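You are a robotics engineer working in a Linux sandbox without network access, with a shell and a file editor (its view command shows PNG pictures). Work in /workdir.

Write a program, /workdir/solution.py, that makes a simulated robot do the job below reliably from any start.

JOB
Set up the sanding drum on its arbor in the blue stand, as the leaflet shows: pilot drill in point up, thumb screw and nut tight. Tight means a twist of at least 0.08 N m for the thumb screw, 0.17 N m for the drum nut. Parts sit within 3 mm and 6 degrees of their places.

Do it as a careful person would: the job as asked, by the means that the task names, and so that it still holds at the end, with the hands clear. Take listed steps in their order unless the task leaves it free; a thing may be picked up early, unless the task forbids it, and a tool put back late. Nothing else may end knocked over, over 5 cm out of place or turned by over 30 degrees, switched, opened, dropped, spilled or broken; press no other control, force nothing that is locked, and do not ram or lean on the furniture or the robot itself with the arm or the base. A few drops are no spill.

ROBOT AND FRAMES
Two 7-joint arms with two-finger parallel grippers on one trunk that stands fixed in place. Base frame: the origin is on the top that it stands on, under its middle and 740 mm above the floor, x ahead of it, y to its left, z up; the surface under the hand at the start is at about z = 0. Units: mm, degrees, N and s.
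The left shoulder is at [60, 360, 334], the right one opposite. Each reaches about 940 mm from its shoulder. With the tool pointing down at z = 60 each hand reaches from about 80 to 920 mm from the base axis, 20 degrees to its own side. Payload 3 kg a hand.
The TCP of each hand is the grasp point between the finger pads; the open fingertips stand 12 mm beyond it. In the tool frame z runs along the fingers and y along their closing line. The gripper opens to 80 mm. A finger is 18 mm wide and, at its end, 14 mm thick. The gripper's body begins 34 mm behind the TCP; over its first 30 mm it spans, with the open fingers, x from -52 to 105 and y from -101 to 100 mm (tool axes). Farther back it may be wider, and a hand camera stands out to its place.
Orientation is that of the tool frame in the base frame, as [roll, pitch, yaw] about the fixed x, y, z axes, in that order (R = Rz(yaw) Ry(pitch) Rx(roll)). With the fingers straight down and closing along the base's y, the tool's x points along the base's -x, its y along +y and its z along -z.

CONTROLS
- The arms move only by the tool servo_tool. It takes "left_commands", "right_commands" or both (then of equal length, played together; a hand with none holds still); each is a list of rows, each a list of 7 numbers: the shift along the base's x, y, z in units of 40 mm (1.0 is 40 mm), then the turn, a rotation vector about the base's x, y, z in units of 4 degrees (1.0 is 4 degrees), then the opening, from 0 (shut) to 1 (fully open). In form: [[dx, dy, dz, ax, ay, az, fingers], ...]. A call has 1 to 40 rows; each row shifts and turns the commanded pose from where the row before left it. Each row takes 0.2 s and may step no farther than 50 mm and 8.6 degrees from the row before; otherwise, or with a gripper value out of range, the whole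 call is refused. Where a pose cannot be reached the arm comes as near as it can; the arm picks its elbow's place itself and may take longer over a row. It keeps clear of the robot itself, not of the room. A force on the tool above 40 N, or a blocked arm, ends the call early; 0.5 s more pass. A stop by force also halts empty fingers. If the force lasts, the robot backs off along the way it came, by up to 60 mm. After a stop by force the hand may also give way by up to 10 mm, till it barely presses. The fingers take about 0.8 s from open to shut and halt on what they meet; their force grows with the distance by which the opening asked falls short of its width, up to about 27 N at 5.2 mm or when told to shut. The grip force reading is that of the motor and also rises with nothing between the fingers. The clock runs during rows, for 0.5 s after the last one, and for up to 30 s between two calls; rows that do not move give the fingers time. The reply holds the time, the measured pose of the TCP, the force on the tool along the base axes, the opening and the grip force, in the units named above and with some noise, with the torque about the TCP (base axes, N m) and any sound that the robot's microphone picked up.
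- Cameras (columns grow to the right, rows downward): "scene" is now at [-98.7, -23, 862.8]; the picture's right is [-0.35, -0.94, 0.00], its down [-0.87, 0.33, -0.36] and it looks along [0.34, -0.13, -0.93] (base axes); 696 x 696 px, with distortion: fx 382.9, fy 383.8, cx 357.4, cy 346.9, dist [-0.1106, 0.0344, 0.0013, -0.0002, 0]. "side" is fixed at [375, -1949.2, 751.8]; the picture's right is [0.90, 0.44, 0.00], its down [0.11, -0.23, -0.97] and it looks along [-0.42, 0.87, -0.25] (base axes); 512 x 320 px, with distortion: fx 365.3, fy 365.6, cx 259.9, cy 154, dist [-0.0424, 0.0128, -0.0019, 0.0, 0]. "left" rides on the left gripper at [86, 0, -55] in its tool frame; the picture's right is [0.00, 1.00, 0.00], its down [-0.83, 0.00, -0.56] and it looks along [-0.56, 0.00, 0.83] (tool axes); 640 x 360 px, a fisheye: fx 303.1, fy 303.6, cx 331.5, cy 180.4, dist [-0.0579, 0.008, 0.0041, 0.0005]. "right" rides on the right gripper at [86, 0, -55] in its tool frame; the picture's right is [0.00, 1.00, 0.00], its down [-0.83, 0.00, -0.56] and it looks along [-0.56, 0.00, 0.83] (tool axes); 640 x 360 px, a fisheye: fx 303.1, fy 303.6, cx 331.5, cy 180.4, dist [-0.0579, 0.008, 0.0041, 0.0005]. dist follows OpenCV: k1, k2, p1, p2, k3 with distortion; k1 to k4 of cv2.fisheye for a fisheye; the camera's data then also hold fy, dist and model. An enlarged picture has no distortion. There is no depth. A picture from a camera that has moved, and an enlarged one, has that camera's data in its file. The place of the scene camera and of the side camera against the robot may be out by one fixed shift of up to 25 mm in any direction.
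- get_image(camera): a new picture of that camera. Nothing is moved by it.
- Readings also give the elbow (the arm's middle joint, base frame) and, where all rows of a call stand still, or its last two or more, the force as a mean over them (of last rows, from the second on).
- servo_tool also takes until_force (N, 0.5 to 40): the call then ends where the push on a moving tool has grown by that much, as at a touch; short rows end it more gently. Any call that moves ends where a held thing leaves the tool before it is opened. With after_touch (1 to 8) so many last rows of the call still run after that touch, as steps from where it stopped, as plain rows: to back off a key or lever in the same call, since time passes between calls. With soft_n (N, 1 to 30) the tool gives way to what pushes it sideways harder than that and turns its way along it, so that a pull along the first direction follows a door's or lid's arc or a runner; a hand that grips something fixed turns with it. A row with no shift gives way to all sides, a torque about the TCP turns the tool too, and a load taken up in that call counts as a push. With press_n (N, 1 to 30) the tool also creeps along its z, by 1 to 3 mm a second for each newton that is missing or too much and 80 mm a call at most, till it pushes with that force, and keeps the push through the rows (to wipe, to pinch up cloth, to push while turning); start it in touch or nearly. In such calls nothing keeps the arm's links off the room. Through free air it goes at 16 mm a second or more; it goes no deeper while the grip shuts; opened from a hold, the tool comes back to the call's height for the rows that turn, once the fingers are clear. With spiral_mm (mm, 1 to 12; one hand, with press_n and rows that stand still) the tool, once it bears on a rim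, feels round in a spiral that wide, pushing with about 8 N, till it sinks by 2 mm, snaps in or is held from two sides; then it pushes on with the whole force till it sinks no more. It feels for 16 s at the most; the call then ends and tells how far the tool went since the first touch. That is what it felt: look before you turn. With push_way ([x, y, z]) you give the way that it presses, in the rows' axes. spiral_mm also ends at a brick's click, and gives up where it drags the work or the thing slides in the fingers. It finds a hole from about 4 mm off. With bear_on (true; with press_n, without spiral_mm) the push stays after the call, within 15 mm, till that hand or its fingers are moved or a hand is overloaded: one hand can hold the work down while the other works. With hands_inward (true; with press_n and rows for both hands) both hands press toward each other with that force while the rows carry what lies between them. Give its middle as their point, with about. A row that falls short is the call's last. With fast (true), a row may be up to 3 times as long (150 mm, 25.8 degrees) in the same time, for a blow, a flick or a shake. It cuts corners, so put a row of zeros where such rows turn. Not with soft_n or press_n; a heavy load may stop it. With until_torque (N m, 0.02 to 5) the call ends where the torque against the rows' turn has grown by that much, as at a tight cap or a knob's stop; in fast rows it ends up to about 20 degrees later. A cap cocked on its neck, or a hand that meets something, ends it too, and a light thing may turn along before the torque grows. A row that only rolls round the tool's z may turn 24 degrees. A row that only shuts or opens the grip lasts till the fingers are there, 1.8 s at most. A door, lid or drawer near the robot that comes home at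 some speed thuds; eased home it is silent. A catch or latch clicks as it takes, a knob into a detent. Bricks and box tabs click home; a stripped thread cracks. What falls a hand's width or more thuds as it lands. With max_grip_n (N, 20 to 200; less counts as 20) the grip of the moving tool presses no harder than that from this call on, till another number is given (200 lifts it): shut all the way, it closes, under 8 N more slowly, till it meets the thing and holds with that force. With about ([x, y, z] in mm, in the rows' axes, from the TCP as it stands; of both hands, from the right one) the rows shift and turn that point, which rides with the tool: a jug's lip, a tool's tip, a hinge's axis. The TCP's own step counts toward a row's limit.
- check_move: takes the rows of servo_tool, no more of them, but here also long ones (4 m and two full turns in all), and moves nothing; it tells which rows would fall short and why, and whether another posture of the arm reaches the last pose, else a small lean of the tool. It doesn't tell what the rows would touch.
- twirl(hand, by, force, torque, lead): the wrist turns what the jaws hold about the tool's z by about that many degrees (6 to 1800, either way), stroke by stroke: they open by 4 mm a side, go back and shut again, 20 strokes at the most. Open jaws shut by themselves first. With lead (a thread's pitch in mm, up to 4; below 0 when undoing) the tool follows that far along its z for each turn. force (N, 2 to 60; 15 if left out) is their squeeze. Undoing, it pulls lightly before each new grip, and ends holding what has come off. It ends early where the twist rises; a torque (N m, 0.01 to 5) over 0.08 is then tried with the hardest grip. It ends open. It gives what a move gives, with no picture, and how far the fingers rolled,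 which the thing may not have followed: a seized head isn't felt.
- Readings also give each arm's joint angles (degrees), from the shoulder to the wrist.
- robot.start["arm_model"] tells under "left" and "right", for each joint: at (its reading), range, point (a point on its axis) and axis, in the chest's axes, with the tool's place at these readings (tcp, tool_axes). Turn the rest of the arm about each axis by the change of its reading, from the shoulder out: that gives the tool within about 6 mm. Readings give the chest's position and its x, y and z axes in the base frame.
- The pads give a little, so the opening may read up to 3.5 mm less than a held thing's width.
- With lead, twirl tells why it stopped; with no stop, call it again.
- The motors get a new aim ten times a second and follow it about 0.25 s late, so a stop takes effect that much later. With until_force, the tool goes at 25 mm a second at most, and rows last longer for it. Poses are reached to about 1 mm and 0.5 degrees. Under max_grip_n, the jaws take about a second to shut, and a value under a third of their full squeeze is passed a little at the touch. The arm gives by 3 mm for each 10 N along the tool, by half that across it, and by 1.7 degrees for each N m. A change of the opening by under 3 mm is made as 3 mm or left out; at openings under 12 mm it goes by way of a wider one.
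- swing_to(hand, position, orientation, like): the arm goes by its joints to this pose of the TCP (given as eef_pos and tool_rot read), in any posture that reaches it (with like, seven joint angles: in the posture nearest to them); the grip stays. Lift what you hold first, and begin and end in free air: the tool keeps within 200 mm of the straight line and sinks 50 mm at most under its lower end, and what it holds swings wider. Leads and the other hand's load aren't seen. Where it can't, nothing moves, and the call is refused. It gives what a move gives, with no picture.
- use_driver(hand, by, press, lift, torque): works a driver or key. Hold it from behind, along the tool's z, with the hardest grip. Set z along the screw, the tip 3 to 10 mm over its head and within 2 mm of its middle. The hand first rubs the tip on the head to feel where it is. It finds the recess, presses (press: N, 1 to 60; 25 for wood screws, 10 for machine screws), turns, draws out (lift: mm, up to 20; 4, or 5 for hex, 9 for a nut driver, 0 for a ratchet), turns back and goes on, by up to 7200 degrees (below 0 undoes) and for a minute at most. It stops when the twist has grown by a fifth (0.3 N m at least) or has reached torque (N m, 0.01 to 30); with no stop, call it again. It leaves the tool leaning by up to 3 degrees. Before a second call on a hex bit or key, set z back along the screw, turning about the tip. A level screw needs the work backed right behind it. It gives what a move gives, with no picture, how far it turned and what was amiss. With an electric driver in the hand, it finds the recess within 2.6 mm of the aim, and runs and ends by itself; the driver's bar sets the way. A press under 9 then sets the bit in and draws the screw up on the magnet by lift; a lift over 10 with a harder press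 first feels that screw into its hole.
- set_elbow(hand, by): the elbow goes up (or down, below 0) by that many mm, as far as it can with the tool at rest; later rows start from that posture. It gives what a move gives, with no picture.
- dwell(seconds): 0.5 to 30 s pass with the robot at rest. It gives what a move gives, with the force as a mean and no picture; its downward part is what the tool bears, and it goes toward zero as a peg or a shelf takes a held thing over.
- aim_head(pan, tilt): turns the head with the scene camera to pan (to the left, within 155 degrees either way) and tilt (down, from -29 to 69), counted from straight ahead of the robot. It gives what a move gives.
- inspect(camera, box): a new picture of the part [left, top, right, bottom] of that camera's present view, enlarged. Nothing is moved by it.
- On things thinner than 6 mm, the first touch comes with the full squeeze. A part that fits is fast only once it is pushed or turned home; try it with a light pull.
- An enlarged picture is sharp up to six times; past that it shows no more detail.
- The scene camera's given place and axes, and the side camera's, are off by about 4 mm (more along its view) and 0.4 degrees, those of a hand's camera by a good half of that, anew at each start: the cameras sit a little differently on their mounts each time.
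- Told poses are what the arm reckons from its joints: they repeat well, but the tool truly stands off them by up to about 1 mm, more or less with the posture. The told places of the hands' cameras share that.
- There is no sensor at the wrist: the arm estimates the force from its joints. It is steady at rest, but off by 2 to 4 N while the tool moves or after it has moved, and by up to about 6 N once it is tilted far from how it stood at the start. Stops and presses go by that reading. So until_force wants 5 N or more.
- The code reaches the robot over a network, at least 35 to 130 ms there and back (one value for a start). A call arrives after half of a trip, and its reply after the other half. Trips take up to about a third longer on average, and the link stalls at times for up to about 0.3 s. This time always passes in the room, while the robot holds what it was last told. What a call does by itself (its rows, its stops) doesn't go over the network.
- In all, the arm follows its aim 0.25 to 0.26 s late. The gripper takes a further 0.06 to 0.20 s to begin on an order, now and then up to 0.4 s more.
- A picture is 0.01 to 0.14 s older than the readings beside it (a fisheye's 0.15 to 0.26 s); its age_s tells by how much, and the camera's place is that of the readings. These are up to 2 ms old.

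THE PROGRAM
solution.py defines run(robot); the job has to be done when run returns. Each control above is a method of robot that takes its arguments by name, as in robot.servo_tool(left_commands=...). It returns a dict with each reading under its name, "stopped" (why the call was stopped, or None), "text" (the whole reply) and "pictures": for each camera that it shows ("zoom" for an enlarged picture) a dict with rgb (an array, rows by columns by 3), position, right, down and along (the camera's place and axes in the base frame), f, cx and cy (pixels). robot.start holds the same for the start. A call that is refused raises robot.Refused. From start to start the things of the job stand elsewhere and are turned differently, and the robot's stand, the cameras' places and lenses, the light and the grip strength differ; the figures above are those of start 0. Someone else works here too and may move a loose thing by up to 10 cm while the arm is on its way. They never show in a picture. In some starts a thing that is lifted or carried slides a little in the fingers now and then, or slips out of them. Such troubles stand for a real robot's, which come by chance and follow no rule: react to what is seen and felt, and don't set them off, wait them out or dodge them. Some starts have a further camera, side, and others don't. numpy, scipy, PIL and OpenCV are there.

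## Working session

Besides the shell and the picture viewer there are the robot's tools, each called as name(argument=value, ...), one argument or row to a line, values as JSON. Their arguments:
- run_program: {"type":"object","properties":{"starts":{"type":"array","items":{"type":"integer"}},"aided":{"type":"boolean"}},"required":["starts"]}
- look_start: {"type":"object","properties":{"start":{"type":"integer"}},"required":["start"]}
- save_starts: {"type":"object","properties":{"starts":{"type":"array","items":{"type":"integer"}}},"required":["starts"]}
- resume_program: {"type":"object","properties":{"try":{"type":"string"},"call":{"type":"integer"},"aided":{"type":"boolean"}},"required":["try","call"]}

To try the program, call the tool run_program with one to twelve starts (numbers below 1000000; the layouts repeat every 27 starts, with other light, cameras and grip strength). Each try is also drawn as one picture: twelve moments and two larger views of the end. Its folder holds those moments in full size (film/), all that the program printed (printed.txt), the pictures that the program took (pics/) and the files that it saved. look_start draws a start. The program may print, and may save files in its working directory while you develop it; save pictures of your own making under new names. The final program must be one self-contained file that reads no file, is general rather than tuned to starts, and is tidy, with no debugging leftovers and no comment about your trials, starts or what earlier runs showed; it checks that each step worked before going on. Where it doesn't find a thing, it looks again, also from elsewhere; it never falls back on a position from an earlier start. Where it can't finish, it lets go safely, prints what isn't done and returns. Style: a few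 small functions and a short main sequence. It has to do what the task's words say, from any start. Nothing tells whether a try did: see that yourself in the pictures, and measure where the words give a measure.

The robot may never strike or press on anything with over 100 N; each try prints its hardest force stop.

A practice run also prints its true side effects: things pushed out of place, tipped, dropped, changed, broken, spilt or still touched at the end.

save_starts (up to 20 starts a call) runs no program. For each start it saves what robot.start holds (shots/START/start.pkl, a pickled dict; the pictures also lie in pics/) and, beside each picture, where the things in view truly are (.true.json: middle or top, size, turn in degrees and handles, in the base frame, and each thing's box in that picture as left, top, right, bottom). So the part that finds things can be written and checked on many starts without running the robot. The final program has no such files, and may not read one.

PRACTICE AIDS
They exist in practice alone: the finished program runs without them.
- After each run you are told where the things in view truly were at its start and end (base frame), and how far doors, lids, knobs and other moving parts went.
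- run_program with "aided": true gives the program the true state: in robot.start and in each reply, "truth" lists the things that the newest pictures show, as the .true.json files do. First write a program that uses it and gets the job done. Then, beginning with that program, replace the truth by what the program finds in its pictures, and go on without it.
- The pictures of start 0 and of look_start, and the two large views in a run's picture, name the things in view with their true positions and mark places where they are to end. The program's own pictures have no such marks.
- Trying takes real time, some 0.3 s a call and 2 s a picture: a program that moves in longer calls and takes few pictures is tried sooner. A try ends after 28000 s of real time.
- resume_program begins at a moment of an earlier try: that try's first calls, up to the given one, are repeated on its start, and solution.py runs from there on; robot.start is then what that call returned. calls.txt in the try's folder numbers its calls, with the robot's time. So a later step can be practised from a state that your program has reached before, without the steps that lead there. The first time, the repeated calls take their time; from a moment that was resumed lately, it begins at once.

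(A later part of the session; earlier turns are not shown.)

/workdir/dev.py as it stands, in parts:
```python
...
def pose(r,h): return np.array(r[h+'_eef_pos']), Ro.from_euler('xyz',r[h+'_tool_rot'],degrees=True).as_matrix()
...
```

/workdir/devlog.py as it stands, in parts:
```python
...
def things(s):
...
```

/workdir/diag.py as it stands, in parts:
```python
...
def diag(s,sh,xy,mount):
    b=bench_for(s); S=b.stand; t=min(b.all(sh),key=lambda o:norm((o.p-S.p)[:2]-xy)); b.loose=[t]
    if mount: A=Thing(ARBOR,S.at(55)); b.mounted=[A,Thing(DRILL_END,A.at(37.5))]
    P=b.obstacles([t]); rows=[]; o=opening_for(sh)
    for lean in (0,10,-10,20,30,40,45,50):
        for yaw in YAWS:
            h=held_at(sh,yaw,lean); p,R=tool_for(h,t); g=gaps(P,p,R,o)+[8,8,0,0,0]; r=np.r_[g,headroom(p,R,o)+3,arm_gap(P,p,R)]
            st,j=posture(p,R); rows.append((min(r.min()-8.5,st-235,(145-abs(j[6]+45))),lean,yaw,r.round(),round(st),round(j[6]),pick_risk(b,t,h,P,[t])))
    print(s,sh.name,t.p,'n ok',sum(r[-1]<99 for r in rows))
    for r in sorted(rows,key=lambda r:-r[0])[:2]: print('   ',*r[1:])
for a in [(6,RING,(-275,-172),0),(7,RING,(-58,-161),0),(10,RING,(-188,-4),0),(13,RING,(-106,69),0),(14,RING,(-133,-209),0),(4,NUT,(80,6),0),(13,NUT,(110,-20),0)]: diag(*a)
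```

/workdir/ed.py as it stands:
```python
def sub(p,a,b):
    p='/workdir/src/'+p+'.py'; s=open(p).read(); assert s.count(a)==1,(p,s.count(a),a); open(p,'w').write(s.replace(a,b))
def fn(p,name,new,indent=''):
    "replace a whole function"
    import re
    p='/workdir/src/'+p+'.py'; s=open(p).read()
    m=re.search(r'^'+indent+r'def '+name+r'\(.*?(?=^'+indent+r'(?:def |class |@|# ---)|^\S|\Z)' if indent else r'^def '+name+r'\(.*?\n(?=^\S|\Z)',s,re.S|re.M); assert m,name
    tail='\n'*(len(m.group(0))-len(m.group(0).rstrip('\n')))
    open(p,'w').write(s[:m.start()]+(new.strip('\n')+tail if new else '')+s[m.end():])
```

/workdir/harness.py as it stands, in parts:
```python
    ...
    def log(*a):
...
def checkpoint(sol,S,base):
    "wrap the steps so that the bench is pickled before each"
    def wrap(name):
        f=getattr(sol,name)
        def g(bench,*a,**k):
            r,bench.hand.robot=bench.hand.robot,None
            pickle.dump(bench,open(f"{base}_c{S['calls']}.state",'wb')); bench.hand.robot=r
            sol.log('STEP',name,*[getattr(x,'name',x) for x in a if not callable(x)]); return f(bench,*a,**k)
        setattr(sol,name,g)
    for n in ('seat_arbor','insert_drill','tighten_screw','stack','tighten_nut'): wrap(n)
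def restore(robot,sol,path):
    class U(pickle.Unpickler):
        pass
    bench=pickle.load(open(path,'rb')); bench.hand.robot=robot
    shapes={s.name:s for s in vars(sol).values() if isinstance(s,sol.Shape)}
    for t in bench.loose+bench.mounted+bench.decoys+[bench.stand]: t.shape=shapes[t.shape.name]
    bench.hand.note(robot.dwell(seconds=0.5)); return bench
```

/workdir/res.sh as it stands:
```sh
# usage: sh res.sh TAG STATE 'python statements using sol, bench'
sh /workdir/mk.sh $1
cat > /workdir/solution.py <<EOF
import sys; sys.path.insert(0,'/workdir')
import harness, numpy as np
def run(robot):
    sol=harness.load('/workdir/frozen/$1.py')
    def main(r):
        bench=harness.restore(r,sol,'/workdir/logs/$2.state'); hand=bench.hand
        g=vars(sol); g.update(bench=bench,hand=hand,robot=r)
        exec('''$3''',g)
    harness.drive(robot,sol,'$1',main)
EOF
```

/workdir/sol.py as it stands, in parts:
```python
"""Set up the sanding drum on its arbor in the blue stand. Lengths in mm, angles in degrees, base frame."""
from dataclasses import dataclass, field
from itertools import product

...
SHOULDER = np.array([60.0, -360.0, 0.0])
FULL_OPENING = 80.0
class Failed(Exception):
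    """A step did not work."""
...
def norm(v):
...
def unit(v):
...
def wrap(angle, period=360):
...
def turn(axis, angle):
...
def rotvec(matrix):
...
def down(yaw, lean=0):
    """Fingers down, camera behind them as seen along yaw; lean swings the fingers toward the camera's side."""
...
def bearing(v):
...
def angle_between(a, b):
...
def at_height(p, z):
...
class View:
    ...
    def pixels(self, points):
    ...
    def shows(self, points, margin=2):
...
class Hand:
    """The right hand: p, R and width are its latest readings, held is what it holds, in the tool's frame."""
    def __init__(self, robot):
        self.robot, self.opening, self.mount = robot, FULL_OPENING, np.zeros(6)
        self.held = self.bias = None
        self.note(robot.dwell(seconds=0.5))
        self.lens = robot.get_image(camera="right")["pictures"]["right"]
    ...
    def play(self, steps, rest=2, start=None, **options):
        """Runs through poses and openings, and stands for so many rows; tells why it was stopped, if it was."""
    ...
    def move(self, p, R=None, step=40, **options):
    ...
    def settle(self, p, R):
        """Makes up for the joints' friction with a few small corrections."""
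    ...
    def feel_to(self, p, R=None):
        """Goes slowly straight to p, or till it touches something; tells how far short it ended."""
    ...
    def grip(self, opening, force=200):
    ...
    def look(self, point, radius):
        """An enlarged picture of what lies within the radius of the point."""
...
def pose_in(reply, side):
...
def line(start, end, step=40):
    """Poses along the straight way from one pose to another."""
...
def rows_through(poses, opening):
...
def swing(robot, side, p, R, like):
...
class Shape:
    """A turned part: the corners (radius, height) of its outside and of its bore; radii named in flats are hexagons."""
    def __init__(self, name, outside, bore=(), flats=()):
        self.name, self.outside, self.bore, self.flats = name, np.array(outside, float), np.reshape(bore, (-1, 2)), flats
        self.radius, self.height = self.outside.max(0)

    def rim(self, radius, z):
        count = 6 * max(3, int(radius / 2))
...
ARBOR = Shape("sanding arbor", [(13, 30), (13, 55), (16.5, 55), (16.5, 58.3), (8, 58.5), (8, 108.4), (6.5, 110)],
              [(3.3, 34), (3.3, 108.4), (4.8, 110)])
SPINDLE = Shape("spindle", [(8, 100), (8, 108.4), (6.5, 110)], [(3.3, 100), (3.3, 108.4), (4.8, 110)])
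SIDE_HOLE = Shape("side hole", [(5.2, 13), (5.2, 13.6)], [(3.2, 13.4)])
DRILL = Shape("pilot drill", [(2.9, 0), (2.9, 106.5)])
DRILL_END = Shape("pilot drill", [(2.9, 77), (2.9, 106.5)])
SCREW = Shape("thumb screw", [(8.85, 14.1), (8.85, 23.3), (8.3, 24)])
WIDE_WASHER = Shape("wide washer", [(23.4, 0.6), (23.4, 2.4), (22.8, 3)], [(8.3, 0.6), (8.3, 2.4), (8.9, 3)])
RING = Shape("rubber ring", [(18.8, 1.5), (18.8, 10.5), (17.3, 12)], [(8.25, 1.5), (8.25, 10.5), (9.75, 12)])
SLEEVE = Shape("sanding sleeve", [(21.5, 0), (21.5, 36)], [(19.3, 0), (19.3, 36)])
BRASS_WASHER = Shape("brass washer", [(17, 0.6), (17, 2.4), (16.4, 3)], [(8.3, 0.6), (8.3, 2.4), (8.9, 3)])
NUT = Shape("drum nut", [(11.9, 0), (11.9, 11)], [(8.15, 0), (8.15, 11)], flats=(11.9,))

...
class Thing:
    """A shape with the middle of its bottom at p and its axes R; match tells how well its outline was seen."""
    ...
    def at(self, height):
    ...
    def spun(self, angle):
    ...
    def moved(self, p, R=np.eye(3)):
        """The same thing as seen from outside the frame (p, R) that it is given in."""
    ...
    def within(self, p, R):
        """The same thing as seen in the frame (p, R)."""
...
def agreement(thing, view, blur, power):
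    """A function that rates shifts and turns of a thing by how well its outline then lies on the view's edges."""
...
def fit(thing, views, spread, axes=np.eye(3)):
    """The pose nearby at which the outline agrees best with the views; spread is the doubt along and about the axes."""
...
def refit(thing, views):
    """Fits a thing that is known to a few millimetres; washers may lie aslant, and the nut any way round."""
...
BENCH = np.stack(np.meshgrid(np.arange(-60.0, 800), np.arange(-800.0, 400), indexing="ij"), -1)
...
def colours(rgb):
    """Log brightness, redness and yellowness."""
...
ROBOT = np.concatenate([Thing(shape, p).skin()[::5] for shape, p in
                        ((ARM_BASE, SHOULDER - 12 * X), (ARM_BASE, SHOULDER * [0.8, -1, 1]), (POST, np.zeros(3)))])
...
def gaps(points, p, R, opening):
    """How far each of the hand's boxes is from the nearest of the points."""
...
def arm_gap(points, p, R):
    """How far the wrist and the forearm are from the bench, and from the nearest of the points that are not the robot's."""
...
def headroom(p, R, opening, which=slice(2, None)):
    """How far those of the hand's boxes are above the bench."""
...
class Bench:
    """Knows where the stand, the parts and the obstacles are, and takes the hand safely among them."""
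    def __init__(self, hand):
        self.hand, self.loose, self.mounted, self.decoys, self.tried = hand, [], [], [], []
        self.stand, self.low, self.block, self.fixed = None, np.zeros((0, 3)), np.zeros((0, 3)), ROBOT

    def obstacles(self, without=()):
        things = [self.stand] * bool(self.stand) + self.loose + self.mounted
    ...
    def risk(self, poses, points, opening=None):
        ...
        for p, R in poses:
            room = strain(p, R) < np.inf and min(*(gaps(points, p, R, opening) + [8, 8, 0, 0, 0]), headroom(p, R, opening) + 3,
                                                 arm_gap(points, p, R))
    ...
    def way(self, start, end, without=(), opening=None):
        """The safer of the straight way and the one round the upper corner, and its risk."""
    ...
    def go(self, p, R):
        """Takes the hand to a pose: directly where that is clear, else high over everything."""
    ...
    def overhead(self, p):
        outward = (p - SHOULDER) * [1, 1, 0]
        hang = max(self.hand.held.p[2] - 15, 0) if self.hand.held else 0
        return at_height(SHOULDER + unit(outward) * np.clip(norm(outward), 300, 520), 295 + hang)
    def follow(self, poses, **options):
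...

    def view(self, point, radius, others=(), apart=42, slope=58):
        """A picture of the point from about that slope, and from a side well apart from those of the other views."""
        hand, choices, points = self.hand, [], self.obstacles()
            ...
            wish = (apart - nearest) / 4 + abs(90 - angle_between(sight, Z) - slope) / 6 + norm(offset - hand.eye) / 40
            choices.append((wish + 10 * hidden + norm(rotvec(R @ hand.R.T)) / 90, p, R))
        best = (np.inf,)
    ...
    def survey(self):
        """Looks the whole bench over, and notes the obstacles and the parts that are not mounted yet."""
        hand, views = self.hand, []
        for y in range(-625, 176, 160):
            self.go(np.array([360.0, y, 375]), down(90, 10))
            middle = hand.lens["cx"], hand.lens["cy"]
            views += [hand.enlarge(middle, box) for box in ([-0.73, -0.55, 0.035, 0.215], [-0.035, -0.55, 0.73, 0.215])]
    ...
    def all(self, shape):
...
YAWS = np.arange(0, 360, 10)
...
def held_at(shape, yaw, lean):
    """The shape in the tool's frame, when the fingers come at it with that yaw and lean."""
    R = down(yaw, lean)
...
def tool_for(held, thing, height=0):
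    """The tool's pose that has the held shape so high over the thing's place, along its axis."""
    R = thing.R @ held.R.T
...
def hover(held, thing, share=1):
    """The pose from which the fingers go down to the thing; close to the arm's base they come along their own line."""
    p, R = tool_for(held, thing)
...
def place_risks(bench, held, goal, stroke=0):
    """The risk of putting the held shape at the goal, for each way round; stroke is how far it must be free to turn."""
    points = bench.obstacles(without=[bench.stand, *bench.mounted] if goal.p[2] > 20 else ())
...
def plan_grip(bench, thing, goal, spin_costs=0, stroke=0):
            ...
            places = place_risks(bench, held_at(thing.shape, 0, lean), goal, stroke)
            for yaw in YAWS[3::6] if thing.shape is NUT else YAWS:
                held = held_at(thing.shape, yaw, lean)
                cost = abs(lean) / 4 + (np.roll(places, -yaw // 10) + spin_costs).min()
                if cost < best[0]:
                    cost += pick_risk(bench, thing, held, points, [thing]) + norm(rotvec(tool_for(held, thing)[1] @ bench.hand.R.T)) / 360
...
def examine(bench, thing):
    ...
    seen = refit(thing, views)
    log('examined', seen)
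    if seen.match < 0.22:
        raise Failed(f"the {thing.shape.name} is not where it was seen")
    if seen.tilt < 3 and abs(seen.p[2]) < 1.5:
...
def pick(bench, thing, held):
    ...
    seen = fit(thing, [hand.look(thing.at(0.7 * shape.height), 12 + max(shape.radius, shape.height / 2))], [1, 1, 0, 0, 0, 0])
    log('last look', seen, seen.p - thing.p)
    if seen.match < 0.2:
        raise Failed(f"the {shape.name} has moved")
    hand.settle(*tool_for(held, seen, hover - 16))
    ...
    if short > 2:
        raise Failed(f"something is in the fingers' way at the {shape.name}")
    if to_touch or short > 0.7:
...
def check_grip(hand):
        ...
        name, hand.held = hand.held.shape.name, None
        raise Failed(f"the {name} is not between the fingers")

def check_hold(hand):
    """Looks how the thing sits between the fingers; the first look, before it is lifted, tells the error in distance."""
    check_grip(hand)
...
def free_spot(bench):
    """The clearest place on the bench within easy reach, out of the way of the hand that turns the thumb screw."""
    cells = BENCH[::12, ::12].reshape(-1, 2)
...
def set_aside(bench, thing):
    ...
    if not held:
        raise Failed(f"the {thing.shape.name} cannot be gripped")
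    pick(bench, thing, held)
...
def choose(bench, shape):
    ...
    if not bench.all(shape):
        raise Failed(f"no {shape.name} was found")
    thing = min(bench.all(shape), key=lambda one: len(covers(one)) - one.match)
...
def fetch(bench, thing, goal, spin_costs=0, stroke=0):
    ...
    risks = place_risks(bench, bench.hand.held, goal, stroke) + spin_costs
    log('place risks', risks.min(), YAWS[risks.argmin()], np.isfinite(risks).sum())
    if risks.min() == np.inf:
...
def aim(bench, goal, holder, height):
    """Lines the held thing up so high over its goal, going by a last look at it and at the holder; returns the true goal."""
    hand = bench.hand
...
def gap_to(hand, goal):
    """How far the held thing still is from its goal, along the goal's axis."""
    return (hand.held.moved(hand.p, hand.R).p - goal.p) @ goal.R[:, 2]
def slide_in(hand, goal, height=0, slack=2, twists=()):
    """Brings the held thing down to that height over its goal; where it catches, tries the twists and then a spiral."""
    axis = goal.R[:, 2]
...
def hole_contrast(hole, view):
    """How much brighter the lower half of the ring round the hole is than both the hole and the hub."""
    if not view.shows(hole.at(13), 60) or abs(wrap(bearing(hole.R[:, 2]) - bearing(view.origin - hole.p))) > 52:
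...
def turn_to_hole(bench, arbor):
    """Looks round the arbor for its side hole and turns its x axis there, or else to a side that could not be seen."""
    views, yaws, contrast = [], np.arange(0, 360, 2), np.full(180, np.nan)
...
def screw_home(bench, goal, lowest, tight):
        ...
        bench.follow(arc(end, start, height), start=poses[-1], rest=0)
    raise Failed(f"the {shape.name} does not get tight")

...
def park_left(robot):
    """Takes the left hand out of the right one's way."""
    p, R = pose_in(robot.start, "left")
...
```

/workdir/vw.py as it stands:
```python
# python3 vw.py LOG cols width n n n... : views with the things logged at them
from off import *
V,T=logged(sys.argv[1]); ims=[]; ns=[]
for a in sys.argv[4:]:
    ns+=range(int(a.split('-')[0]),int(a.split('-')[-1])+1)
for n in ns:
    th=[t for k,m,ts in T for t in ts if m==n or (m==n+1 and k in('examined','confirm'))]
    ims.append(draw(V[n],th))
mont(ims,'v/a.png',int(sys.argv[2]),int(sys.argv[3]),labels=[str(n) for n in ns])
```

```bash
cd /workdir && cat > /tmp/e.py <<'EOF'
import sys; sys.path.insert(0,'/workdir')
from ed import *
sub('d_bench','headroom(p, R, opening) + 3,','headroom(p, R, opening) + 5,')
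sub('d_bench','''        outward = (p - SHOULDER) * [1, 1, 0]
''','''        outward = np.array([max(p[0], 220), p[1], 0]) - SHOULDER
''')
sub('e_handling','''            for yaw in YAWS[3::6] if thing.shape is NUT else YAWS:
                held = held_at(thing.shape, yaw, lean)
                cost = abs(lean) / 4 + (np.roll(places, -yaw // 10) + spin_costs).min()
''','''            for yaw in YAWS:
                held = held_at(thing.shape, yaw, lean)
                askew = (0, 3, 9, np.inf)[abs(wrap(yaw + 30, 60).astype(int)) // 10] if thing.shape is NUT else 0
                cost = abs(lean) / 4 + askew + (np.roll(places, -yaw // 10) + spin_costs).min()
''')
EOF
python3 /tmp/e.py; (python3 plan.py 3 4 6 7 9 > o1.txt &  python3 plan.py 10 12 13 14 15 > o2.txt; wait); cat o1.txt o2.txt;  python3 vw.py b2_x355 4 320 6 7 14 15
```

```text
3 [ 355. -335.] ar7/20 dr4/10 sc9/10 wa4/10 ri5/10 ri16/40 ri13/40 sl4/10 wa4/10 nu5/20
4 [305. -85.] ar0/0 dr0/0 sc10/0 wa2/0 ri4/10 ri11/30 ri13/20 sl1/0 wa![-4,44]r400> wa17/40 nu![80,,6]r430> nu14/10
6 [ 355. -335.] ar7/20 dr4/10 sc9/10 wa4/10 ri16/45 ri7/20 ri8/30 sl14/45 wa5/20 nu5/10
7 [ 255. -185.] ar6/20 dr6/20 sc![-50,145]r351> sc5/0 wa6/20 ri8/30 ri11/30 ri17/45 sl6/20 wa13/30 nu8/30
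9 [305. -85.] ar0/0 dr0/0 sc12/10 wa0/0 ri4/0 ri16/45 ri2/0 sl10/40 wa0/0 nu11/20
10 [255. -85.] ar2/0 dr1/0 sc![-50,145]r444> sc5/0 wa1/0 ri3/10 ri10/30 ri![-188,,,-4]r271> ri20/40 sl![-192,,-93]r182> sl14/45 wa5/20 nu![-98,,-5]r287> nu7/10
12 [305. -85.] ar0/0 dr0/0 sc6/0 wa0/0 ri6/20 ri1/0 ri10/30 sl5/10 wa3/10 nu9/10
13 [ 355. -335.] ar4/10 dr4/10 sc11/10 wa4/10 ri4/10 ri5/20 ri![-106,,,69]r211> riinf/0 sl7/20 wa9/10 nu13/10
14 [305. -85.] ar0/0 dr0/0 sc6/0 wa7/10 ri19/50 ri10/30 ri7/20 sl4/10 wa10/20 nu17/40
15 [ 355. -135.] ar0/0 dr0/0 sc7/10 wa0/0 ri0/0 ri8/30 ri3/10 sl11/40 wa1/0 nu14/20
```

View /workdir/v/a.png

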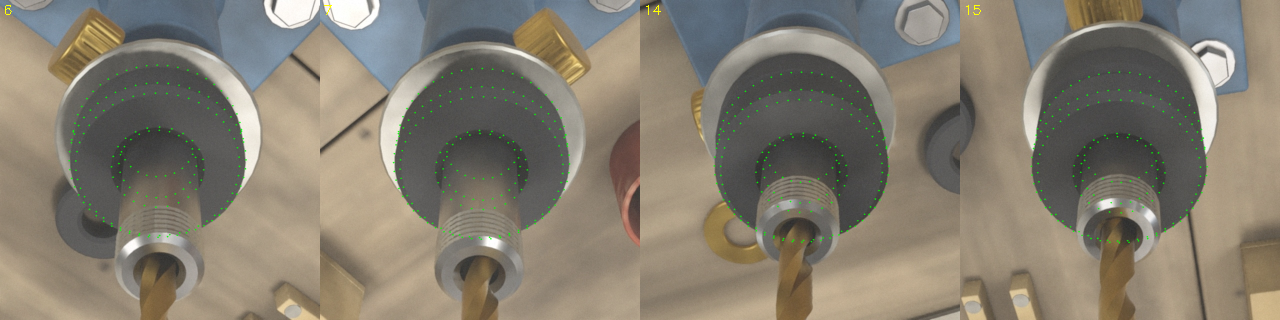

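```bash
cd /workdir && cp -r src src_old1 && cat > src/e_handling.py <<'EOF'
# ---------------------------------------------------------------- picking up and putting down

# For each shape: its width between the pads, and how far above its bottom the fingertips go.
HOLDS = {ARBOR: (16, 90), DRILL: (6, 79), SCREW: (18, 14.6), WIDE_WASHER: (46.8, 0.4), RING: (37.6, 2), SLEEVE: (43, 26),
         BRASS_WASHER: (34, 0.4), NUT: (23.8, 3)}
IN_BLOCK = DRILL, SCREW
PAD = np.mgrid[-9:10, 0:1, -6:13].reshape(3, -1).T
YAWS = np.arange(0, 360, 10)


def opening_for(shape):
    return HOLDS[shape][0] + 11


def held_at(shape, yaw, lean):
    """The shape in the tool's frame, when the fingers come at it with that yaw and lean."""
    R = down(yaw, lean)
    pad = PAD @ R.T
    lift = HOLDS[shape][1] - pad[:, 2].min()
    touching = pad[pad[:, 2] + lift < shape.height]
    return Thing(shape, np.zeros(3)).within(at_height(-touching.mean(0), lift), R)


def tool_for(held, thing, height=0):
    """The tool's pose that has the held shape so high over the thing's place, along its axis."""
    R = thing.R @ held.R.T
    return thing.at(height) - R @ held.p, R


def hover(held, thing, gap=22):
    """The pose from which the fingers go down to the thing; close to the arm's base they come along their own line."""
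    p, R = tool_for(held, thing)
    slant = np.interp(norm((p - SHOULDER)[:2]), (200, 260), (1, 0)) * (thing.shape not in IN_BLOCK and thing.p[2] < 20)
    return p + (thing.shape.height - HOLDS[thing.shape][1] + gap) * unit((1 - slant) * thing.R[:, 2] - slant * R[:, 2]), R


def pick_risk(bench, thing, held, points):
    p, R = tool_for(held, thing)
    opening = opening_for(thing.shape)
    risk = bench.risk([(p, R), hover(held, thing)], points, opening)
    if headroom(p, R, opening, slice(1)) < -0.2 or risk == np.inf:
        return np.inf
    clutter = max(5 - gaps(bench.low, p, R, opening)[0], 0)
    tried = sum(norm(rotvec(R @ other.T)) < 25 for other in bench.tried)
    return clutter + 4 * tried + max(risk, bench.way(hover(held, thing), (bench.overhead(p), R), [thing], opening)[1])


def place_risks(bench, held, goal, stroke=0):
    """The risk of putting the held shape at the goal, for each way round; stroke is how far it must be free to turn."""
    points = bench.obstacles(without=[bench.stand, *bench.mounted] if goal.p[2] > 30 else ())
    risks = [bench.risk([tool_for(held, goal.spun(yaw), height) for height in (0, 50, 100)], points, opening_for(held.shape))
             for yaw in YAWS]
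    return maximum_filter(risks, stroke // 10 + 1, mode="wrap")


def plan_grip(bench, thing, goal, spin_costs=0, stroke=0):
    """The hold that is safest for both picking the thing up and putting it at the goal, or None; and its cost."""
    best, points = (None, np.inf), bench.obstacles(without=[thing])
    for lean in (0, 10, -10, 20, 30, 40, 45, 50):
        if abs(lean) / 4 < best[1]:
            places = place_risks(bench.imagine(without=[thing]), held_at(thing.shape, 0, lean), goal, stroke)
            for yaw in YAWS:
                held = held_at(thing.shape, yaw, lean)
                askew = (0, 3, 9, np.inf)[abs(yaw % 60 - 30) // 10] if thing.shape is NUT else 0
                cost = abs(lean) / 4 + askew + (np.roll(places, -yaw // 10) + spin_costs).min()
                if cost < best[1]:
                    cost += pick_risk(bench, thing, held, points) + norm(rotvec(tool_for(held, thing)[1] @ bench.hand.R.T)) / 360
                    best = min(best, (held, cost), key=lambda choice: choice[1])
    log('plan', thing.shape.name, best[1], best[0] and angle_between(best[0].R[:, 2], -Z))
    return best


def examine(bench, thing):
    """Looks closely at a loose thing from two sides and corrects its pose."""
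    views = bench.views(thing.at(0.7 * thing.shape.height), 14 + thing.shape.size)
    seen = refit(thing, views)
    log('examined', seen)
    if seen.match < 0.22:
        bench.decoys.append(thing)
        raise Failed(f"the {thing.shape.name} is not where it was seen")
    if seen.tilt < 3 and abs(seen.p[2]) < 1.5:
        seen = fit(Thing(seen.shape, at_height(seen.p, 0), turn(Z, bearing(seen.R[:, 0]))), views, [0.5, 0.5, 0, 0, 0, 0])
    thing.p, thing.R, thing.match = seen.p, seen.R, seen.match


def take_hold(bench, thing, held):
    """Goes over the thing, looks once more, and shuts the fingers on it."""
    hand, shape = bench.hand, thing.shape
    bench.tried.append(tool_for(held, thing)[1])
    hand.opening = opening_for(shape)
    bench.go(*hover(held, thing))
    seen = fit(thing, [hand.look(thing.at(0.7 * shape.height), 12 + shape.size)], [1, 1, 0, 0, 0, 0], thing.R)
    log('last look', seen, seen.match / thing.match, seen.p - thing.p)
    if seen.match < 0.45 * thing.match and thing in bench.loose:
        raise Failed(f"the {shape.name} has moved")
    hand.settle(*hover(held, seen, 6))
    to_touch = 3 * (shape.height < 5 and seen.p[2] < 0.1)
    short = hand.feel_to(*tool_for(held, seen, -to_touch)) - to_touch
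    log('short', short)
    if short > 2:
        raise Failed(f"something is in the fingers' way at the {shape.name}")
    if to_touch or short > 0.7:
        hand.move(hand.p + 0.7 * seen.R[:, 2])
    hand.grip(0, 20 if shape in (RING, SLEEVE) else 200)
    hand.held, hand.bias, hand.origin = seen.within(hand.p, hand.R), None, seen
    hand.held.p[1] = 0
    if shape is NUT:
        hand.held = hand.held.spun(wrap(bearing(Y @ hand.held.R), 60))
    log('gripped', hand.width, hand.held.p)
    check_hold(hand)


def pick(bench, thing, held):
    hand = bench.hand
    take_hold(bench, thing, held)
    bench.loose.remove(thing)
    bench.follow(line((hand.p, hand.R), hover(held, hand.origin, 30), 12))
    check_grip(hand)


def check_grip(hand):
    if not -5 < hand.width - HOLDS[hand.held.shape][0] < 1.2:
        name, hand.held = hand.held.shape.name, None
        raise Failed(f"the {name} is not between the fingers")


def check_hold(hand):
    """Looks how the thing sits between the fingers; the first look, before it is lifted, tells the error in distance."""
    check_grip(hand)
    before, shape = hand.held, hand.held.shape
    if shape is DRILL:
        return
    thing = before.moved(hand.p, hand.R)
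    view = hand.look(thing.at(0.55 * shape.height), 12 + shape.size)
    tilt = 0.5 if shape.height > 50 else 2
    near, far = (fit(thing, [view], [doubt, 0.3, 1.5 * doubt, 0.3, tilt * doubt, 0], hand.R) for doubt in (1, 4))
    seen = (far if far.match > near.match + 0.06 else near).within(hand.p, hand.R)
    if hand.bias is None:
        sight, axis = before.at(shape.height / 2) - hand.eye, before.R[:, 2]
        hand.bias = sight * ((seen.p - before.p) @ axis) / (sight @ axis)
    hand.held = seen.moved(-hand.bias)
    log('in hand', hand.held.moved(hand.p, hand.R), hand.held.p - before.p, rotvec(seen.R @ before.R.T), 'far', far.match, 'bias', hand.bias, 'w', hand.width)


def gap_to(hand, goal):
    """How far the held thing still is from its goal, along the goal's axis."""
    return (hand.held.moved(hand.p, hand.R).p - goal.p) @ goal.R[:, 2]


def slide_in(hand, goal, height=0, slack=2, twists=()):
    """Brings the held thing down to that height over its goal; where it catches, tries the twists and then a spiral."""
    axis = goal.R[:, 2]
    press = dict(rest=4, press_n=7, push_way=(-axis).tolist())
    hand.feel_to(*tool_for(hand.held, goal, height))
    log('slid', gap_to(hand, goal) - height)
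    for angle in (*twists, None):
        caught = gap_to(hand, goal)
        if caught < height + slack:
            break
        if angle:
            hand.move(*tool_for(hand.held, goal.spun(angle), caught), **press)
        else:
            hand.play([], spiral_mm=3, **press)
        if height + slack < gap_to(hand, goal) < caught - 1.5:
            hand.feel_to(hand.p + (height - gap_to(hand, goal)) * axis)
        log('twisted', angle, gap_to(hand, goal) - height)
    check_grip(hand)
    return gap_to(hand, goal) < height + slack


def let_go(bench):
    """Opens the fingers and draws them back."""
    hand = bench.hand
    held, thing = hand.held, hand.held.moved(hand.p, hand.R)
    hand.grip(opening_for(held.shape))
    hand.held = None
    bench.follow(line((hand.p, hand.R), hover(held, thing, 45), 15))


def free_spot(bench):
    """The clearest place on the bench within easy reach, out of the way of the hand that turns the thumb screw."""
    cells = BENCH[::12, ::12].reshape(-1, 2)
    x, y = (cells - bench.stand.p[:2]).T
    cells = cells[(abs(norm(cells - SHOULDER[:2]) - 430) < 110) & (cells[:, 0] > 150) & ((abs(x) > 140) | (y > 0)) & (np.hypot(x, y) > 190)]
    room = cKDTree(np.concatenate([bench.low, bench.obstacles()])[:, :2]).query(cells)[0]
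    return at_height(cells[room.argmax()], 0)


def put_down(bench):
    """Stands the held thing on a free spot, or back in the block."""
    hand, shape = bench.hand, bench.hand.held.shape
    goal = hand.origin if shape in IN_BLOCK else Thing(shape, free_spot(bench))
    goal = goal.spun(YAWS[(place_risks(bench, hand.held, goal) + 0.1 * (YAWS > 0)).argmin()])
    bench.go(*tool_for(hand.held, goal, 45))
    check_hold(hand)
    hand.settle(*tool_for(hand.held, goal, 36 if shape in IN_BLOCK else 15))
    slide_in(hand, goal, -3, 6 if shape in IN_BLOCK else 20)
    let_go(bench)
    bench.loose.append(goal)
    log('put down', goal)


def set_aside(bench, thing):
    examine(bench, thing)
    held, _ = plan_grip(bench, thing, Thing(thing.shape, free_spot(bench)))
    if not held:
        raise Failed(f"the {thing.shape.name} cannot be gripped")
    pick(bench, thing, held)
    put_down(bench)


def back_off(bench):
    """After a mishap: draws the hand back, and puts down what comes with it."""
    hand = bench.hand
    with suppress(Failed):
        if hand.held:
            check_grip(hand)
            if hand.feel_to(hand.p + 60 * (hand.R @ hand.held.R)[:, 2]) < 50:
                return put_down(bench)
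            return let_go(bench)
    hand.grip(max(hand.width + 10, 30))
    hand.held = None
    hand.feel_to(hand.p - 40 * hand.R[:, 2])
EOF
cat > src/f_steps.py <<'EOF'
# ---------------------------------------------------------------- the job

# The leaflet's steps: each part, and its height over the arbor's lower end.
STEPS = [(ARBOR, 0), (DRILL, 34), (SCREW, 42), (WIDE_WASHER, 58.5), (RING, 61.5), (RING, 73.5), (RING, 85.5), (SLEEVE, 61.5),
         (BRASS_WASHER, 97.5), (NUT, 100.5)]
ARBOR_SEAT, HOLE_HEIGHT, DRILL_POINT = 55, 42, 144
TIGHT = {SCREW: 0.08, NUT: 0.17}
STROKE = {SCREW: 40, NUT: 80}


def side_hole(arbor, yaw=0):
    return Thing(SIDE_HOLE, arbor.at(HOLE_HEIGHT), arbor.R @ turn(Z, yaw) @ turn(Y, 90))


def hole_contrast(hole, view):
    """How much brighter the lower half of the ring round the hole is than both the hole and the hub."""
    if not view.shows(hole.at(13), 60) or abs(wrap(bearing(hole.R[:, 2]) - bearing(view.origin - hole.p))) > 52:
        return np.nan
    angle = np.radians(np.arange(-100, 101, 5))
    arcs = [np.c_[r * np.cos(a), r * np.sin(a), np.sqrt(out ** 2 - (r * np.sin(a)) ** 2)]
            for r, a, out in ((4.1, angle, 13.6), (1.2, angle, 13), (7, 0.7 * angle, 13))]
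    points = np.array(arcs)[:, None] + np.outer([-0.7, 0.2, 1.1], X)[:, None]
    u, v = np.moveaxis(view.pixels(hole.p + points @ hole.R.T).round().astype(int), -1, 0)
    ring, core, hub = colours(view.rgb[v, u])[..., 0]
    return np.minimum(ring - [core, hub], 0.45).mean(-1).min(0).max()


def turn_to_hole(bench, arbor, side=None):
    """Looks round the arbor for its side hole and turns its x axis there, or else to a side that could not be seen."""
    views, yaws, contrast = [], np.arange(0, 360, 2), np.full(180, np.nan)
    while len(views) < 5 and not (contrast > 0.2).any():
        views.append(bench.view(arbor.at(HOLE_HEIGHT), 28, views, apart=75, slope=35, side=None if views else side))
        seen = fit(arbor, views[-1:], [0.7, 0.7, 0, 0, 0, 0])
        contrast = np.fmax(contrast, [hole_contrast(side_hole(seen, yaw), views[-1]) for yaw in yaws])
        log('hole', np.nanmax(contrast), wrap(yaws[np.nanargmax(contrast)] + bearing(arbor.R[:, 0])), np.isnan(contrast).sum() * 2, seen)
    likely = np.maximum(np.nan_to_num(contrast, nan=0.07), 0) ** 3
    arbor.R = arbor.spun(yaws[gaussian_filter1d(likely, 4, mode="wrap").argmax()]).R


def goal_of(bench, shape, seat):
    """Where a part belongs, what holds it there, and how far along its axis it is clear of that."""
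    if shape is ARBOR:
        return Thing(ARBOR, bench.stand.at(ARBOR_SEAT), bench.stand.R), bench.stand, 36
    spindle = Thing(SPINDLE, bench.mounted[0].p, bench.stand.R)
    if shape is SCREW:
        return Thing(SCREW, side_hole(spindle).at(3), side_hole(spindle).R), side_hole(spindle), 18
    return Thing(shape, spindle.at(seat)), spindle, 86 if shape is DRILL else DRILL_POINT + 4 - seat


def deepest(held, goal, holder):
    """How far over its goal the fingers have to leave a part, so that they stay clear of the stand and the drill's point."""
    if held.shape in (ARBOR, DRILL, SCREW):
        return 2.5 if held.shape is SCREW else -1.5
    upright = -held.R[2, 2]
    return max(holder.at(DRILL_POINT)[2] - (33 - 3 * np.sqrt(max(1 - upright ** 2, 0)) + held.p[2]) / upright - goal.p[2], 0)


def plan(bench, thing, goal):
    """The best hold for taking the thing to its goal, and its cost."""
    if thing.shape is ARBOR:
        return plan_grip(bench, thing, goal, np.where(YAWS % 60, np.inf, 8 * (YAWS > 0)))
    return plan_grip(bench, thing, goal, stroke=STROKE.get(thing.shape, 0))


def clear_the_stand(bench):
    """Sets aside the parts that would be hard to get at with the arbor and the drill in the stand."""
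    for thing in [thing for thing in bench.loose if thing.shape not in (ARBOR, *IN_BLOCK)]:
        later = bench.imagine(without=[other for other in bench.loose if other is not thing])
        later.mounted = [Thing(DRUM, bench.stand.at(ARBOR_SEAT))]
        cost = plan(later, thing, Thing(thing.shape, bench.stand.at(160)))[1]
        if cost > 13 and cost > 5 + plan_grip(bench, thing, Thing(thing.shape, free_spot(bench)))[1] and thing in bench.loose:
            set_aside(bench, uncover(bench, thing))


def covers(bench, thing):
    return [other for other in bench.loose if other.at(other.shape.height)[2] > thing.at(thing.shape.height)[2] - 3
            and other is not thing and norm((other.p - thing.p)[:2]) < other.shape.radius + thing.shape.radius - 4]


def uncover(bench, thing):
    for cover in covers(bench, thing):
        set_aside(bench, cover)
    return thing


def choose(bench, shape):
    """The loose part of this shape that lies freest; where none was found, it may be under one that lies high."""
    if bench.all(shape):
        return uncover(bench, min(bench.all(shape), key=lambda one: len(covers(bench, one)) - one.match))
    bench.decoys = []
    for thing in [thing for thing in bench.loose if thing.shape.height < 5 < thing.p[2]]:
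        set_aside(bench, thing)
    raise Failed(f"no {shape.name} was found")


def make_room(bench, thing, goal):
    """Sets aside the part that keeps the hand from the thing or its goal, or else the thing itself, for a better hold."""
    others = [other for other in bench.loose if other is not thing and other.shape not in IN_BLOCK]
    for other in sorted(others, key=lambda one: min(norm(one.p - thing.p), norm(one.p - goal.p))):
        if plan(bench.imagine(without=[other]), thing, goal)[0]:
            return set_aside(bench, other)
    set_aside(bench, max(others, key=lambda one: one.shape.height) if thing.shape in IN_BLOCK else thing)


def fetch(bench, goal):
    """Picks up the part that belongs at the goal, and returns the goal turned to suit the hand."""
    for _ in range(3):
        thing = choose(bench, goal.shape)
        if thing.p[2] < 40:
            examine(bench, thing)
            if goal.shape is ARBOR:
                turn_to_hole(bench, thing)
        held, _ = plan(bench, thing, goal)
        if held:
            pick(bench, thing, held)
            risks = place_risks(bench, bench.hand.held, goal, STROKE.get(goal.shape, 0))
            risks = np.minimum(risks, 99) + (np.where(YAWS % 60, np.inf, 8 * (YAWS > 0)) if goal.shape is ARBOR else 0)
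            log('place risks', risks.min(), YAWS[risks.argmin()], (risks < 99).sum())
            if risks.min() < 99:
                return goal.spun(YAWS[risks.argmin()])
            put_down(bench)
        else:
            make_room(bench, thing, goal)
    raise Failed(f"there is no room to take the {goal.shape.name} to its place")


def aim(bench, goal, holder, height):
    """Lines the held thing up so high over its goal, going by a last look at it and at the holder; returns the true goal."""
    hand = bench.hand
    p, R = tool_for(hand.held, goal, height + 8)
    bench.go(p - 25 * unit(R[:, 0] * [1, 1, 0]) * goal.R[2, 2], R)
    check_hold(hand)
    seen = fit(holder, [hand.look(holder.at(holder.shape.height), 12 + holder.shape.radius)], [1.2, 1.2, 0, 0, 0, 0], holder.R)
    log('holder', seen, seen.p - holder.p)
    if seen.match > 0.18:
        goal = goal.moved(seen.p - holder.p)
    hand.settle(*tool_for(hand.held, goal, height))
    return goal


def put_in(bench, goal, holder, clear):
    """Slides the held part to its goal, with a new aim each time it catches; returns the true goal."""
    hand, shape = bench.hand, goal.shape
    twists = [sign * angle for angle in range(5, 31, 5) for sign in (1, -1) if shape is ARBOR]
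    for _ in range(3):
        aimed = aim(bench, goal, holder, clear)
        if slide_in(hand, aimed, deepest(hand.held, aimed, holder), {ARBOR: 4, DRILL: 5, SCREW: 4, NUT: 9}.get(shape, 8), twists):
            return aimed
        hand.feel_to(hand.p + (clear - gap_to(hand, aimed)) * aimed.R[:, 2])
    raise Failed(f"the {shape.name} does not go into its place")


def take_again(bench, caught, goal, holder):
    """Takes hold of a part that is on its way into place, and pushes it on; returns the goal turned to suit the hand."""
    bare = bench.imagine(without=bench.mounted)
    bare.stand = None
    height = max((caught.p - goal.p) @ goal.R[:, 2], deepest(held_at(goal.shape, 0, 0), goal, holder))
    thing = Thing(goal.shape, goal.at(height), goal.R @ turn(Z, bearing(caught.R[:, 0] @ goal.R)), caught.match)
    held, _ = plan_grip(bare, thing, thing, np.where(YAWS, np.inf, 0), STROKE.get(goal.shape, 0))
    if not held:
        raise Failed(f"the {goal.shape.name} cannot be gripped again")
    take_hold(bench, thing, held)
    goal = Thing(goal.shape, goal.p, (bench.hand.R @ bench.hand.held.R))
    slide_in(bench.hand, goal, deepest(bench.hand.held, goal, holder), 9)
    return goal


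def screw_home(bench, goal, lowest):
    """Turns the held thing clockwise, stroke by stroke and pushing lightly, until its twist measures tight."""
    hand, shape, height = bench.hand, goal.shape, gap_to(bench.hand, goal)
    free = place_risks(bench, hand.held, goal) < 9
    back, forth = (10 * sign * max(np.argmin([*np.roll(free, -(sign < 0))[::sign][:10], False]) - 1, 3) for sign in (1, -1))

    def arc(first, last, height):
        angles = np.linspace(first, last, int(abs(last - first) / 7.5) + 2)
        return [tool_for(hand.held, goal.spun(angle), height) for angle in angles]
    bench.follow(arc(0, back, height))
    start, hits = back, 0
    for stroke in range(70):
        end = forth + 10 * (stroke % 4 if shape is NUT else 0)
        poses = arc(start, end, height)
        ease = [tool_for(hand.held, goal.spun(end + angle), height) for angle in (4, 2.5, 1.5, 0.7, 0)]
        bench.follow([0, *arc(start, end + 7, height - 1.5), *ease], start=poses[0], rest=0)
        loaded, width = hand.torque, hand.width
        hand.grip(opening_for(shape) - 3)
        twist = (loaded - hand.torque) @ goal.R[:, 2]
        log('stroke', stroke, start, end, 'twist', twist, width, hand.held.moved(hand.p, hand.R).p - goal.p)
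        hits = hits + 1 if twist > TIGHT[shape] or shape is NUT and (hits or width > 25) else 0
        if hits > (4 if shape is NUT else 2):
            return
        start = end + max((back - end) // 60, 1) * 60 if shape is NUT else back
        height = max(height - 0.5, lowest)
        bench.follow(arc(end, start, height), start=poses[-1], rest=0)
    raise Failed(f"the {shape.name} does not get tight")


def look_for(bench, goal, clear):
    """Looks from two sides for the part at its goal or on its way there; None if it is not there."""
    shape, axis = goal.shape, goal.R[:, 2]
    if shape is DRILL:
        thing, heights = Thing(DRILL_END, goal.p), np.zeros(1)
    else:
        thing, heights = goal, np.arange(-14 if shape is RING else -4, clear, 0.5)
    middle = thing.at(min(heights.mean(), 15) + thing.shape.outside[:, 1].mean())
    views = bench.views(middle, 18 + thing.shape.size, slope=35)
    tries = []
    for one in [thing.spun(angle) for angle in (range(0, 60, 10) if shape is NUT else [0])]:
        rating = sum(agreement(one, view, 0.4, 1)[0](np.pad(np.outer(heights, axis), [(0, 0), (0, 3)])) for view in views)
        tries.append((rating.max(), one.moved(heights[rating.argmax()] * axis)))
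    seen = fit(max(tries, key=lambda one: one[0])[1], views, [0.7, 0.7, 0.7 * (shape is not DRILL), 0.7, 0.7, 3 * (shape is NUT)], goal.R)
    log('confirm', seen, (seen.p - goal.p) @ goal.R)
    if seen.match > 0.15 and (seen.p - goal.p) @ axis > -2:
        return seen


def faces_right(bench, arbor):
    """Whether the seated arbor's side hole faces the hand that is to turn the thumb screw; if not, it counts as loose again."""
    bench.loose = [thing for thing in bench.loose if thing.shape is not ARBOR] + [arbor]
    turn_to_hole(bench, arbor, side=bench.stand.R[:, 0])
    turned = 60 * round(bearing(arbor.R[:, 0] @ bench.stand.R) / 60)
    arbor.R = bench.stand.R @ turn(Z, turned)
    return turned == 0


def mount(bench, shape, seat):
    """One step of the leaflet, checked by looking, and tried anew after each mishap."""
    (place, holder, clear), placed, turned_tight = goal_of(bench, shape, seat), None, False
    bench.tried = []
    for _ in range(6):
        try:
            goal = take_again(bench, placed, place, holder) if placed else put_in(bench, fetch(bench, place), holder, clear)
            if shape in TIGHT:
                screw_home(bench, goal, deepest(bench.hand.held, goal, holder))
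                turned_tight = True
            let_go(bench)
        except Failed as failure:
            print("Trying again:", failure)
            back_off(bench)
        placed = look_for(bench, place, clear)
        if not placed:
            bench.survey()
        elif (placed.p - place.p) @ place.R[:, 2] < 2 and (turned_tight or shape not in TIGHT):
            if shape is not ARBOR or faces_right(bench, placed):
                bench.loose = [thing for thing in bench.loose if thing is not placed]
                return bench.mounted.append(placed)
            placed = None
    raise Failed(f"the {shape.name} could not be mounted")


def park_left(robot):
    """Takes the left hand out of the right one's way."""
    p, R = pose_in(robot.start, "left")
    robot.servo_tool(left_commands=rows_through([(p, R), *line((p, R), (np.array([400.0, 330, 400]), R))], FULL_OPENING))
    swing(robot, "left", np.array([130.0, 800, 400]), down(80), [-80, -10, 0, 125, 0, 65, 0])


def run(robot):
    park_left(robot)
    bench = Bench(Hand(robot))
    try:
        bench.hand.move(np.array([400, bench.hand.p[1], 380]))
        bench.survey()
        try:
            clear_the_stand(bench)
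        except Failed as failure:
            print("Trying again:", failure)
            back_off(bench)
            bench.survey()
        for shape, seat in STEPS:
            mount(bench, shape, seat)
        print("The sanding drum is set up.")
    except Failed as failure:
        back_off(bench)
        print(f"Stopped: {failure}. Not done:", ", ".join(shape.name for shape, _ in STEPS[len(bench.mounted):]))
    with suppress(Failed):
        bench.go(bench.overhead(np.array([400, -450, 0])), down(0))
EOF
cat > /tmp/e.py <<'EOF'
import sys; sys.path.insert(0,'/workdir')
from ed import *
sub('a_base','from dataclasses','from contextlib import suppress\nfrom copy import copy\nfrom dataclasses')
sub('a_base','self.held = self.bias = None','self.held = self.bias = self.origin = None')
sub('b_shapes','''        self.radius, self.height = self.outside.max(0)
''','''        self.radius, self.height = self.outside.max(0)
        self.size = max(self.radius, np.ptp(self.outside[:, 1]) / 2)
''')
sub('b_shapes','''NUT = Shape(''','''DRUM = Shape("drum", [(23.4, 30), (23.4, 98), (8, 98), (8, 110), (3, 110), (3, 144)])
NUT = Shape(''')
sub('d_bench','''    def obstacles(self, without=()):''','''    def imagine(self, without):
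        """The bench as it would be without some things."""
        other = copy(self)
        other.loose, other.mounted = ([thing for thing in things if thing not in without] for things in (self.loose, self.mounted))
        return other

    def obstacles(self, without=()):''')
sub('d_bench','''    def view(self, point, radius, others=(), apart=42, slope=58):
        """A picture of the point from about that slope, and from a side well apart from those of the other views."""''','''    def view(self, point, radius, others=(), apart=42, slope=58, side=None):
        """A picture of the point from about that slope, and from that side or one well apart from those of the other views."""''')
sub('d_bench','''            choices.append((wish + 10 * hidden''','''            wish += 0 if side is None else angle_between(sight * [1, 1, 0], side) / 4
            choices.append((wish + 10 * hidden''')
fn('d_bench','views','''
    def views(self, point, radius, slope=58):
        first = self.view(point, radius, slope=slope)
        return [first, self.view(point, radius, [first], slope=slope)]
''','    ')
sub('d_bench','''        hand, views = self.hand, []
        for y in range(-625, 176, 160):
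            self.go(np.array([360.0, y, 375]), down(90, 10))
''','''        hand, views, (x, first) = self.hand, [], next(self.lanes)
        for y in range(first, first + 801, 160):
            self.go(np.array([x, y, 375.0]), down(90, 10))
''')
sub('d_bench','''np.zeros((0, 3)), ROBOT
''','''np.zeros((0, 3)), ROBOT
        self.lanes = cycle([(360, -625), (320, -675), (390, -585)])
''')
sub('a_base','from itertools import product','from itertools import cycle, product')
EOF
python3 /tmp/e.py
python3 - <<'EOF'
s=open('/workdir/harness.py').read()
s=s.replace("for n in ('seat_arbor','insert_drill','tighten_screw','stack','tighten_nut'): wrap(n)","for n in ('mount','clear_the_stand'): wrap(n)")
s=s.replace("""            r,bench.hand.robot=bench.hand.robot,None
            pickle.dump(bench,open(f"{base}_c{S['calls']}.state",'wb')); bench.hand.robot=r""","""            r,bench.hand.robot,l,bench.lanes=bench.hand.robot,None,bench.lanes,None
            pickle.dump(bench,open(f"{base}_c{S['calls']}.state",'wb')); bench.hand.robot,bench.lanes=r,l""")
s=s.replace("t.shape=shapes[t.shape.name]","t.shape=sol.DRILL if t in bench.loose and t.shape.name=='pilot drill' else shapes[t.shape.name]\n    bench.lanes=sol.cycle([(320,-675),(390,-585),(360,-625)]); bench.hand.origin=None")
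open('/workdir/harness.py','w').write(s)
EOF
sh res.sh b3 b2_x355_c63 '[mount(bench,*a) for a in STEPS[6:]]'
```

```text
(no output)
```

resume_program(
  try="032_start2",
  call=302,
  aided=true,
)

```text
start 2: the program ran to its end; ended at 980 s after 187 calls; force stops 1, the hardest at 40 N; side effects: none; picture: runs/035_start2/film.png
truly, at the start (base frame, mm): sanding arbor middle [275.0, -83.0, 55.0], turned 160.0 degrees; pilot drill middle [305.0, 60.0, 59.0], turned 90.0 degrees; wide washer middle [396.0, 136.0, 2.0], turned 81.0 degrees; rubber ring middle [292.0, -241.0, 6.0], turned -49.0 degrees; rubber ring middle [156.0, -154.0, 6.0], turned 82.0 degrees; rubber ring middle [440.0, -94.0, 6.0], turned 6.0 degrees; sanding sleeve middle [255.0, -146.0, 18.0], turned -97.0 degrees; brass washer middle [449.0, -197.0, 2.0], turned 118.0 degrees; thumb screw middle [305.0, 10.0, 34.0], turned 90.0 degrees; drum nut middle [433.0, -291.0, 6.0], turned -2.0 degrees; leaflet middle [616.0, -42.0, 133.0], turned -89.0 degrees; spur plate middle [442.0, 290.0, 14.0], turned -90.0 degrees; inner plate middle [355.0, 290.0, 14.0], turned -90.0 degrees
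truly, at the end (base frame, mm): sanding arbor middle [355.0, -135.0, 110.0], turned -96.0 degrees; pilot drill middle [355.0, -135.0, 144.0], turned 104.0 degrees; wide washer middle [355.0, -135.0, 115.0], turned 65.0 degrees; rubber ring middle [355.0, -135.0, 135.0], turned -70.0 degrees; rubber ring middle [355.0, -134.0, 147.0], turned -16.0 degrees; sanding sleeve middle [354.0, -135.0, 135.0], turned -114.0 degrees; brass washer middle [356.0, -135.0, 154.0], turned 124.0 degrees; thumb screw middle [353.0, -150.0, 97.0], turned -5.0 degrees; drum nut middle [355.0, -135.0, 161.0], turned -141.0 degrees; leaflet middle [616.0, -41.0, 133.0], turned -89.0 degrees; pin link middle [265.0, 760.0, 29.0], turned -90.0 degrees; chain roller middle [250.0, 621.0, 13.0], turned 90.0 degrees
Trying again: stopped in row 1 (right hand): the force on the tool passed its limit at 40 N (the readings are from after the stop); the commanded pose is now the measured one
/workdir/logs/b3_x354
```

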